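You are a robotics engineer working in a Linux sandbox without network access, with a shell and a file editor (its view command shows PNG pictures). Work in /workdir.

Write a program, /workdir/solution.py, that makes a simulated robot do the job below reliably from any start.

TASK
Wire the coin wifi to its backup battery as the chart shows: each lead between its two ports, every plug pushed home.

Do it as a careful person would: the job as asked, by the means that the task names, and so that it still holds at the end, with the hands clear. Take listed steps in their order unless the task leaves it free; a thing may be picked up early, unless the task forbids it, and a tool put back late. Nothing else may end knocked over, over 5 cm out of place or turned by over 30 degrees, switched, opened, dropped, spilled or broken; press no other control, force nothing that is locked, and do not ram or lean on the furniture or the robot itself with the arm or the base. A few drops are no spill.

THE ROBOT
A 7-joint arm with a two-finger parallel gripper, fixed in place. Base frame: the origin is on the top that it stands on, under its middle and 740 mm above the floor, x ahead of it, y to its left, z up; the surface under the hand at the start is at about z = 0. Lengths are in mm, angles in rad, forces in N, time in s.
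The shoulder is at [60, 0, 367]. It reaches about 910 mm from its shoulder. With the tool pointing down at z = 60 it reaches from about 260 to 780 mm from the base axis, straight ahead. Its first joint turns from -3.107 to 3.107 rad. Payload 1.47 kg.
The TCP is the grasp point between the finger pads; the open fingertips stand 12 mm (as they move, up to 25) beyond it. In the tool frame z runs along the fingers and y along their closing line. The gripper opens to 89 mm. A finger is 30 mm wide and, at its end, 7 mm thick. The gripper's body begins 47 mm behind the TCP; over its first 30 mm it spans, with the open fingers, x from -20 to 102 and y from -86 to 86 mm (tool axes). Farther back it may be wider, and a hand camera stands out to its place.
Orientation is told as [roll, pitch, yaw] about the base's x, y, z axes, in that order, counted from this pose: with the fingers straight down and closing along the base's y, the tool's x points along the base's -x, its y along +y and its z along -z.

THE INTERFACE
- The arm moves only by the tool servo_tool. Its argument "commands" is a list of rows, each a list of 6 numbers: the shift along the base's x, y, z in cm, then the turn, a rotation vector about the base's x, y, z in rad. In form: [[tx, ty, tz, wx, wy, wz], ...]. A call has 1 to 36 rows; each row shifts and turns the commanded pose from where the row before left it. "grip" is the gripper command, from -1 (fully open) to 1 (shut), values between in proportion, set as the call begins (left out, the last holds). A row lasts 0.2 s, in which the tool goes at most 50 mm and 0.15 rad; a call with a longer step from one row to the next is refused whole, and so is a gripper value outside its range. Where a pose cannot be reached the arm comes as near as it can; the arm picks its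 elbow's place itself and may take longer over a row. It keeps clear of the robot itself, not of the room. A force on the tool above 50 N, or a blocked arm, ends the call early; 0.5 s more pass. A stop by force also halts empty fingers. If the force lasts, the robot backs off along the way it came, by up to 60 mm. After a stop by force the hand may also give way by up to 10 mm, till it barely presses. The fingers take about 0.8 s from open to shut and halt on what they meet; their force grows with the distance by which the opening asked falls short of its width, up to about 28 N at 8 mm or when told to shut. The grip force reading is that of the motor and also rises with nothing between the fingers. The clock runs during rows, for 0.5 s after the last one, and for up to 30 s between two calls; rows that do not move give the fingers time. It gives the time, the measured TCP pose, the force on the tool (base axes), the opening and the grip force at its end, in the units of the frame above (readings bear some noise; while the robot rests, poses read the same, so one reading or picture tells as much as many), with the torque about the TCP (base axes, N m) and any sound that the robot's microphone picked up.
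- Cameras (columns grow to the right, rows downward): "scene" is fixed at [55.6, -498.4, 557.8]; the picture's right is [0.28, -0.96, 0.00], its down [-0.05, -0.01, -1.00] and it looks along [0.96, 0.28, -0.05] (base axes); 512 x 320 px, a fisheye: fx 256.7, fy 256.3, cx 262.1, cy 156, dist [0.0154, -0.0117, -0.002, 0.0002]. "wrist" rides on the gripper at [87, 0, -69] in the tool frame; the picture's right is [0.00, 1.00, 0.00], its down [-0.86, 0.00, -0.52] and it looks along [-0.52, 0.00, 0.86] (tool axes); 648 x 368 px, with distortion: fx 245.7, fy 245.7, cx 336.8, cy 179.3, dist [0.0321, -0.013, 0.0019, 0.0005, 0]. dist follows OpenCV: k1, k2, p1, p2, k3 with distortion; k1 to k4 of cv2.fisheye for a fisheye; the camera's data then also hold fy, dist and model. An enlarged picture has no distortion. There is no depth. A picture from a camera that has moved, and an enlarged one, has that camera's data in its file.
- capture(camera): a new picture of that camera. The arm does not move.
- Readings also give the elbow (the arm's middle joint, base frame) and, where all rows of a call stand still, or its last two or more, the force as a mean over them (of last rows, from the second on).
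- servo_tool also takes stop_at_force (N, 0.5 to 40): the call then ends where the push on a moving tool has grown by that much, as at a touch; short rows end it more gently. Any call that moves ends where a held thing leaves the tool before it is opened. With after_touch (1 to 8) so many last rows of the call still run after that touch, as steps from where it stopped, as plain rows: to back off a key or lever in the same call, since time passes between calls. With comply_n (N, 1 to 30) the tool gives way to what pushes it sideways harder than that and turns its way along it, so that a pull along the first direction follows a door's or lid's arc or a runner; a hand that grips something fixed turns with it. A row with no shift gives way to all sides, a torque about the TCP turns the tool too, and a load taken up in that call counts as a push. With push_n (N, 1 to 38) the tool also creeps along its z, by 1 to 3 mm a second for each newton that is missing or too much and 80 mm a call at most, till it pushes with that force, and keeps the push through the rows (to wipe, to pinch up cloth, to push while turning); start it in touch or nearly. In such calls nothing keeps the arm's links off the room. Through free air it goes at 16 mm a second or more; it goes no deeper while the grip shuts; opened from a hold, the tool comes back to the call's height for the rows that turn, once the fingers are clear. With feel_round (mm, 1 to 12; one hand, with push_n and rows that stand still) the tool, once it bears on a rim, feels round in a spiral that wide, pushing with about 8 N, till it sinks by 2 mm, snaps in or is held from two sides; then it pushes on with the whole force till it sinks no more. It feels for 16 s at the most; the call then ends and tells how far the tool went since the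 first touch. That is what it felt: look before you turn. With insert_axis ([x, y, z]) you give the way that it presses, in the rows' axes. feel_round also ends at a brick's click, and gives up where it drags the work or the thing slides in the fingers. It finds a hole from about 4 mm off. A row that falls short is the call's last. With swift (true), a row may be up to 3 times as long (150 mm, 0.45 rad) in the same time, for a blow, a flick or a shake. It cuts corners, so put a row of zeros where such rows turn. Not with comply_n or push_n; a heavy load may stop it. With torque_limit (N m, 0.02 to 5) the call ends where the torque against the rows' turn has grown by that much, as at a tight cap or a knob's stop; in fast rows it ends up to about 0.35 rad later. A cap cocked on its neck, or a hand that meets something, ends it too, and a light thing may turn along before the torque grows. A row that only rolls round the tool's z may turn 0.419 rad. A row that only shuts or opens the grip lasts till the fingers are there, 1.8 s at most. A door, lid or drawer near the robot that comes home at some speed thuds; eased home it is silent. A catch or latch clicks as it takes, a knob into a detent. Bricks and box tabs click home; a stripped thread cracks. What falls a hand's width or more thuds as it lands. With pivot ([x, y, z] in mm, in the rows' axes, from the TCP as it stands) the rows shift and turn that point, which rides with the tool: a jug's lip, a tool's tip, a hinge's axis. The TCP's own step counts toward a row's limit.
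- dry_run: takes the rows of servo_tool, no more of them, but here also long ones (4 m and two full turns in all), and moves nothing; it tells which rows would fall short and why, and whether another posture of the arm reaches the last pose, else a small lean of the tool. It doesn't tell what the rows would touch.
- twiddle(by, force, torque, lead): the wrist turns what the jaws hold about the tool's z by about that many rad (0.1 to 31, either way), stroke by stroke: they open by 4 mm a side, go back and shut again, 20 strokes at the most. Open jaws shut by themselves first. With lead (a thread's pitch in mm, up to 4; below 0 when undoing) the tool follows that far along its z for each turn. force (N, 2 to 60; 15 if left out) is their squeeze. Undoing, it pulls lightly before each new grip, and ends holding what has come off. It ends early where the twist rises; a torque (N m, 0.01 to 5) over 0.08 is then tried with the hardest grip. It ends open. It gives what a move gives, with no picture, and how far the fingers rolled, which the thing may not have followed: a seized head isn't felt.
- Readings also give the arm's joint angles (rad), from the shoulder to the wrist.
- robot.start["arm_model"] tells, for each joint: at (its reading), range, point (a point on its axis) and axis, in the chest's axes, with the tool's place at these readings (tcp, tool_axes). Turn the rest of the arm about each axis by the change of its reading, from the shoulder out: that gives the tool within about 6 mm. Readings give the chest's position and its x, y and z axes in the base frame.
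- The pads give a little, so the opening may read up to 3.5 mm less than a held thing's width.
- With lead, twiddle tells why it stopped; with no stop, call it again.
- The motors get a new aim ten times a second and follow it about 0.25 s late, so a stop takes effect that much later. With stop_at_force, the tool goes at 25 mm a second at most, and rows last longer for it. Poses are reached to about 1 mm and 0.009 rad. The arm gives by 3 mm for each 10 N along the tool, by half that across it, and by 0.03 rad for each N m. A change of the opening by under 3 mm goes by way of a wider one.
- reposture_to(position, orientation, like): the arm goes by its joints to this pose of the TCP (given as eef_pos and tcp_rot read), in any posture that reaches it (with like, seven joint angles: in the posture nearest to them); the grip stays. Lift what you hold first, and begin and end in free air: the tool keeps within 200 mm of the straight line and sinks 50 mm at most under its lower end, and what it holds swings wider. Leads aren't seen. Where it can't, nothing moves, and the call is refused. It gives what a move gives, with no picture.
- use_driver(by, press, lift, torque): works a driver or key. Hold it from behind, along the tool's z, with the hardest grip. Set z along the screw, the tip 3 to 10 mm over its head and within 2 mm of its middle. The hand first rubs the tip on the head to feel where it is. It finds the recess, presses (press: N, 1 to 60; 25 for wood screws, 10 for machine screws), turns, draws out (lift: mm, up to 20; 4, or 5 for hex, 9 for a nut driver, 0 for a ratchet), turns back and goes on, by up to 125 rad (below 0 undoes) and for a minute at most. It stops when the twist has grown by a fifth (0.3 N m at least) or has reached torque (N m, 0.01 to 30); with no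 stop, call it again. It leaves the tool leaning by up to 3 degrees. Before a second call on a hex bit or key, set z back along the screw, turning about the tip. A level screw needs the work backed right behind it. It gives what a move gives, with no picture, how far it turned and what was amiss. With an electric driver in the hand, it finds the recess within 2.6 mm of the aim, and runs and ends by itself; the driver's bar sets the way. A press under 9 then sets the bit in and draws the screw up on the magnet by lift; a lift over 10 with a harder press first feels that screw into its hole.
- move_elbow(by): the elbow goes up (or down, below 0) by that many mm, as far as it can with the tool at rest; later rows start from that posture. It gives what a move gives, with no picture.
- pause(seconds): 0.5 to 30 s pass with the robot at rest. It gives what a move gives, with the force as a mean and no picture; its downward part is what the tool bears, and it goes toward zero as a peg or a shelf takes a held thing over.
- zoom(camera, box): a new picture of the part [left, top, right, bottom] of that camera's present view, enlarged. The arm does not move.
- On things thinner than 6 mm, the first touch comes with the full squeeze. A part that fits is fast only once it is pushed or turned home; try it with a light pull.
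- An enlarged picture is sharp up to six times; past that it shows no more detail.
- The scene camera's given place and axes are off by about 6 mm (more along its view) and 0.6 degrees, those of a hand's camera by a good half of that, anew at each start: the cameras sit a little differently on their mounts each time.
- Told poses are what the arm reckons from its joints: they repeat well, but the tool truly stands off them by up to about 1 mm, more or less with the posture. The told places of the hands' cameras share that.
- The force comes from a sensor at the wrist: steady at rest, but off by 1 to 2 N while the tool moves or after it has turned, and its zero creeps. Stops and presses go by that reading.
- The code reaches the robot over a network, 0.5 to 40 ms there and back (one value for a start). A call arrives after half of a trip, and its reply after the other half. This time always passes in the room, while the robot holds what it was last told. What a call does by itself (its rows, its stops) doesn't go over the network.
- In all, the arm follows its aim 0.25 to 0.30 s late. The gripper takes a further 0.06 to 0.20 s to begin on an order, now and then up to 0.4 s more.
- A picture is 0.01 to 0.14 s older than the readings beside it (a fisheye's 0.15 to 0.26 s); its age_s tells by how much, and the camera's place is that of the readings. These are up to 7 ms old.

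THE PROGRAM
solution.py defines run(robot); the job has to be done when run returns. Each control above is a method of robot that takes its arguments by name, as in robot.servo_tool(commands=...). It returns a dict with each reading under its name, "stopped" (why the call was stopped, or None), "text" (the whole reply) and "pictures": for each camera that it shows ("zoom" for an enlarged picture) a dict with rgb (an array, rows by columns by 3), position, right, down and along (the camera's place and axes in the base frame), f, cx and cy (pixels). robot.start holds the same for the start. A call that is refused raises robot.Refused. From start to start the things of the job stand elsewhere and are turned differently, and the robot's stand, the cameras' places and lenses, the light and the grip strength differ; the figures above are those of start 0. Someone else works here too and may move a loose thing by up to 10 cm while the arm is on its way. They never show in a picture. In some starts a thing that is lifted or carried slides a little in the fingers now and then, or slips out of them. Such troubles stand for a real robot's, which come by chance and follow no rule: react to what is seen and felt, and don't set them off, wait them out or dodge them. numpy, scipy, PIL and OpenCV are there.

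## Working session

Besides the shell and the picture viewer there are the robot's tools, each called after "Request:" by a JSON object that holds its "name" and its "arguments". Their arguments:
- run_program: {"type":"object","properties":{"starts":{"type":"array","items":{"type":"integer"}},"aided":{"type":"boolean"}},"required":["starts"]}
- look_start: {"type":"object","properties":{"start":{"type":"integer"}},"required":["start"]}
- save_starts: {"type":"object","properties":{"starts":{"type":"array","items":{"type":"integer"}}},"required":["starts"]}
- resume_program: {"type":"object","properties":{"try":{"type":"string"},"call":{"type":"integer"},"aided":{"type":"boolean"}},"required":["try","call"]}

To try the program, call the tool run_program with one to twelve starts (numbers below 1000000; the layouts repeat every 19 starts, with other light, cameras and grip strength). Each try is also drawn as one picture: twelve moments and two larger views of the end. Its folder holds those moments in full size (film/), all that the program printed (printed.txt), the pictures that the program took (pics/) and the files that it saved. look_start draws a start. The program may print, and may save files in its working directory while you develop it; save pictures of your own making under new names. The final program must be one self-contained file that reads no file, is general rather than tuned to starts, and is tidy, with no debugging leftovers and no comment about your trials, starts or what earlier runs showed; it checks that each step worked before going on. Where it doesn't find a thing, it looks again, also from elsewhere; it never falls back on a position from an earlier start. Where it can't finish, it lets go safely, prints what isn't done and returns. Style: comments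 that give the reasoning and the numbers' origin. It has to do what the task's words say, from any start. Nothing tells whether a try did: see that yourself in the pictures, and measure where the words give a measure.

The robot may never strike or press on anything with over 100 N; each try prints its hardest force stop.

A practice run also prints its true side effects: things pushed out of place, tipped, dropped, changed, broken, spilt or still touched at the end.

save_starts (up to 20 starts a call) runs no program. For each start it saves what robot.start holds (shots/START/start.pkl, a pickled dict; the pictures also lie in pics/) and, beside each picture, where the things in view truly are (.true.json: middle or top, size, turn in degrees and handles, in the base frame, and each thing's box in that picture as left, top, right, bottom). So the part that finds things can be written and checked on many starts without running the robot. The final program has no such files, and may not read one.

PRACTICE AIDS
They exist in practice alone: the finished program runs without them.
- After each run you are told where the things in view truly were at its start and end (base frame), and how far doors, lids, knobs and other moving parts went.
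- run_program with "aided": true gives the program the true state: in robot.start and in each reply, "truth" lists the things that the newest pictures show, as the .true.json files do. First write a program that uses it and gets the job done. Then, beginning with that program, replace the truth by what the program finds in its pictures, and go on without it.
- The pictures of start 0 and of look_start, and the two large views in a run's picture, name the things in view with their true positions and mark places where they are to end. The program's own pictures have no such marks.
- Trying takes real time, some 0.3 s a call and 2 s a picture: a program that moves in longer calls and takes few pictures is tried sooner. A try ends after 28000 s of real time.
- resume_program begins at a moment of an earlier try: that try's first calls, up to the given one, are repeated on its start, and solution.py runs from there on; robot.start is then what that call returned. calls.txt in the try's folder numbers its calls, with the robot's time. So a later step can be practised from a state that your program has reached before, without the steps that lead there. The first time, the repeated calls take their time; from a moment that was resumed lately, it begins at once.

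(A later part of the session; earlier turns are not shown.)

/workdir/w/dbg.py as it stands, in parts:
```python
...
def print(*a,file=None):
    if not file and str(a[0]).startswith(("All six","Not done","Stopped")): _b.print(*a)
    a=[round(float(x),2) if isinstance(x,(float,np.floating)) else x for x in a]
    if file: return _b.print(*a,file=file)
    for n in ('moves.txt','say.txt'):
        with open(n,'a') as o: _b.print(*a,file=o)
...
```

View /workdir/w/m.jpg

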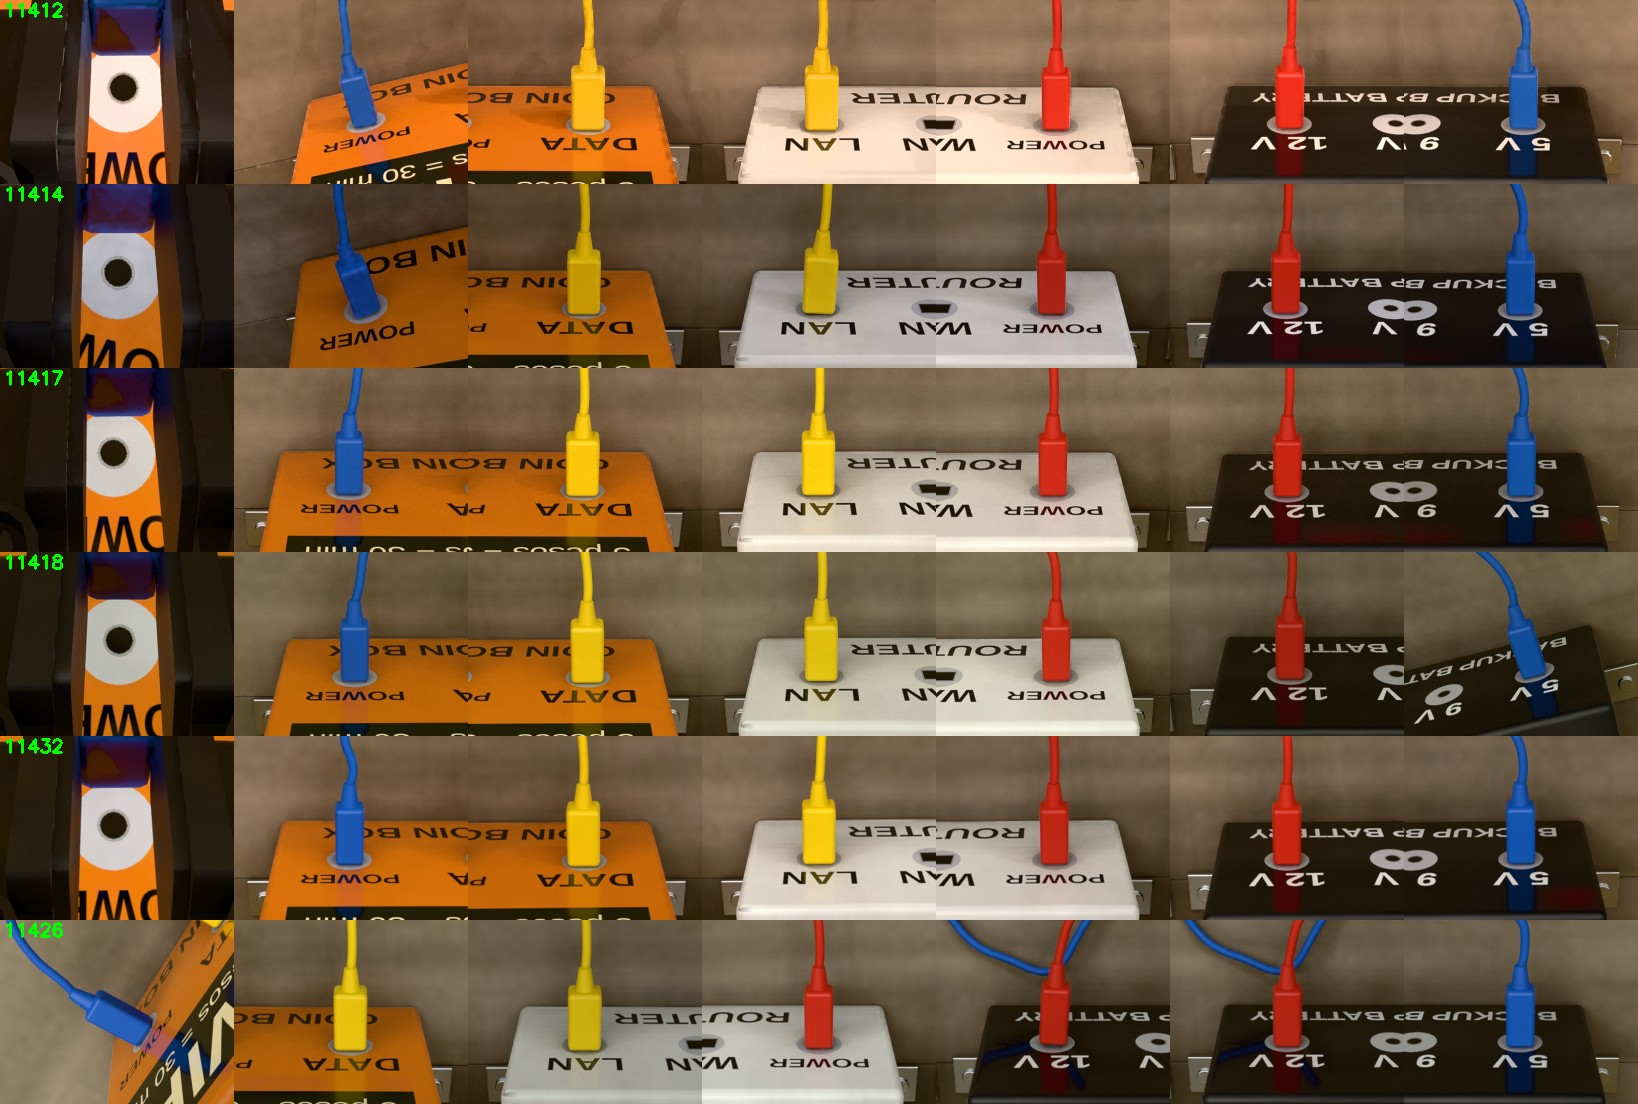

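View /workdir/runs/052_start11426/film.png

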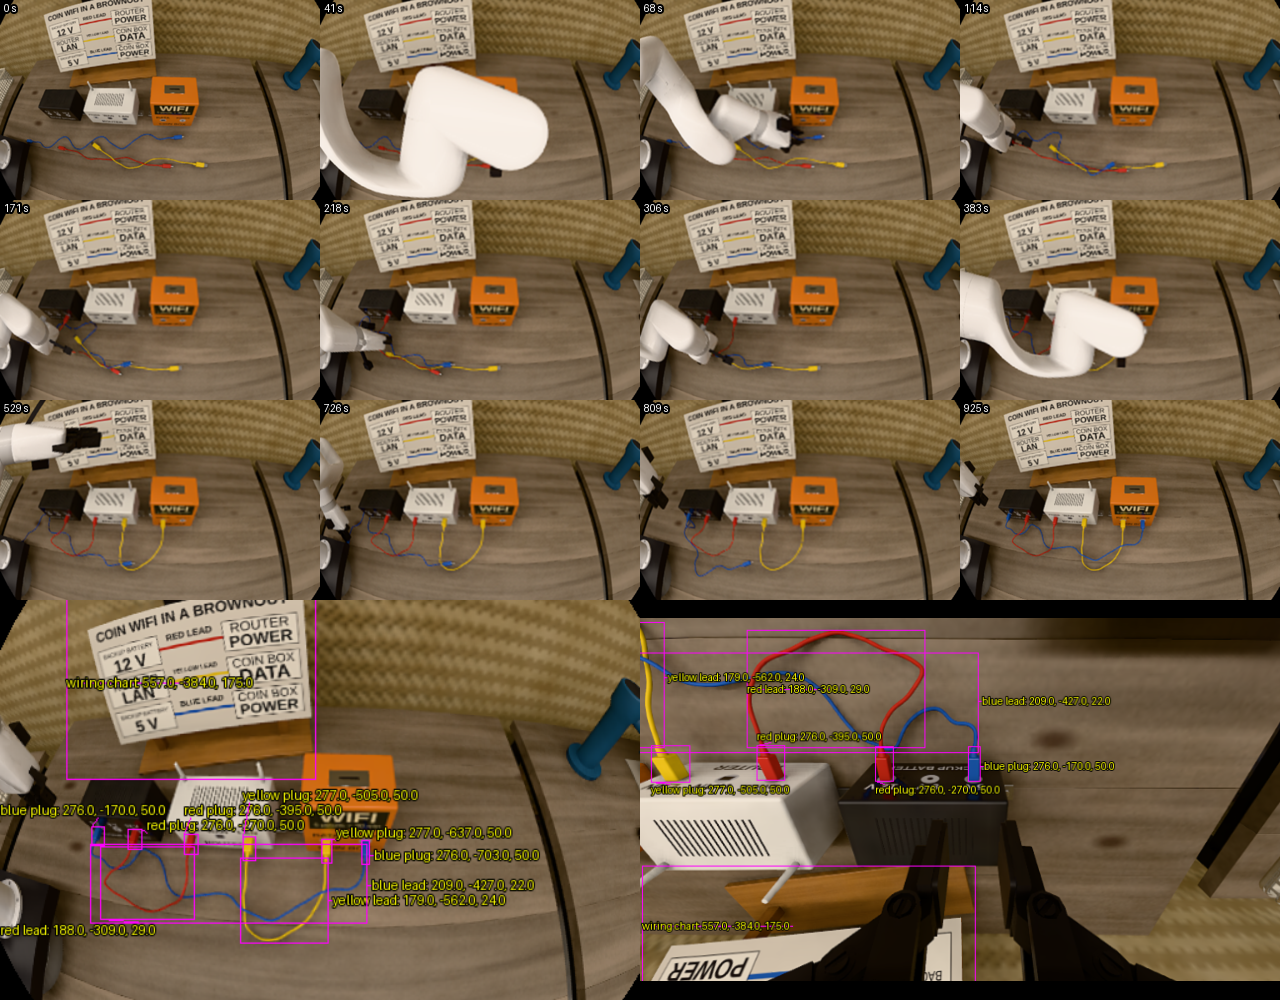

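```bash
cd /workdir; md5sum solution.py w/sol_051.py; python3 -m py_compile solution.py && echo compiles; grep -n "^import\|^from" solution.py; grep -n -i "open(\|pickle\|truth\|\.load\|dbg\|debug\|todo\|trial\|layout\|start [0-9]\|earlier run\|practice" solution.py; awk 'length>120' solution.py | wc -l; python3 - <<'E'
import ast,re
s=open('/workdir/solution.py').read(); t=ast.parse(s)
names={n.name for n in ast.walk(t) if isinstance(n,(ast.FunctionDef,ast.ClassDef))}|{x.id for n in t.body if isinstance(n,ast.Assign) for x in ast.walk(n.targets[0]) if isinstance(x,ast.Name)}
print('unused:',[n for n in names if len(re.findall(r'\b'+n+r'\b',s))<2 and not n.startswith('__')])
E
cat runs/05[12]_*/printed.txt | sort | uniq -c; grep -l "refused" runs/05[12]_*/printed.txt
```

```text
8bff4443ea541f21bc9a8d4f1e7dadba  solution.py
8bff4443ea541f21bc9a8d4f1e7dadba  w/sol_051.py
compiles
12:from dataclasses import dataclass
13:from itertools import islice
15:import cv2
16:import numpy as np
17:from scipy import ndimage
18:from scipy.optimize import least_squares
19:from scipy.sparse.csgraph import dijkstra
20:from scipy.spatial.distance import cdist
21:from scipy.spatial.transform import Rotation
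0
unused: []
     24 All six plugs are home.
      5 Trying another way: a move was refused: it found no way there; nothing moved
      1 blue lead to coin box POWER: the fingers missed the wire
runs/051_start11406/printed.txt
runs/051_start11407/printed.txt
runs/052_start11425/printed.txt
```

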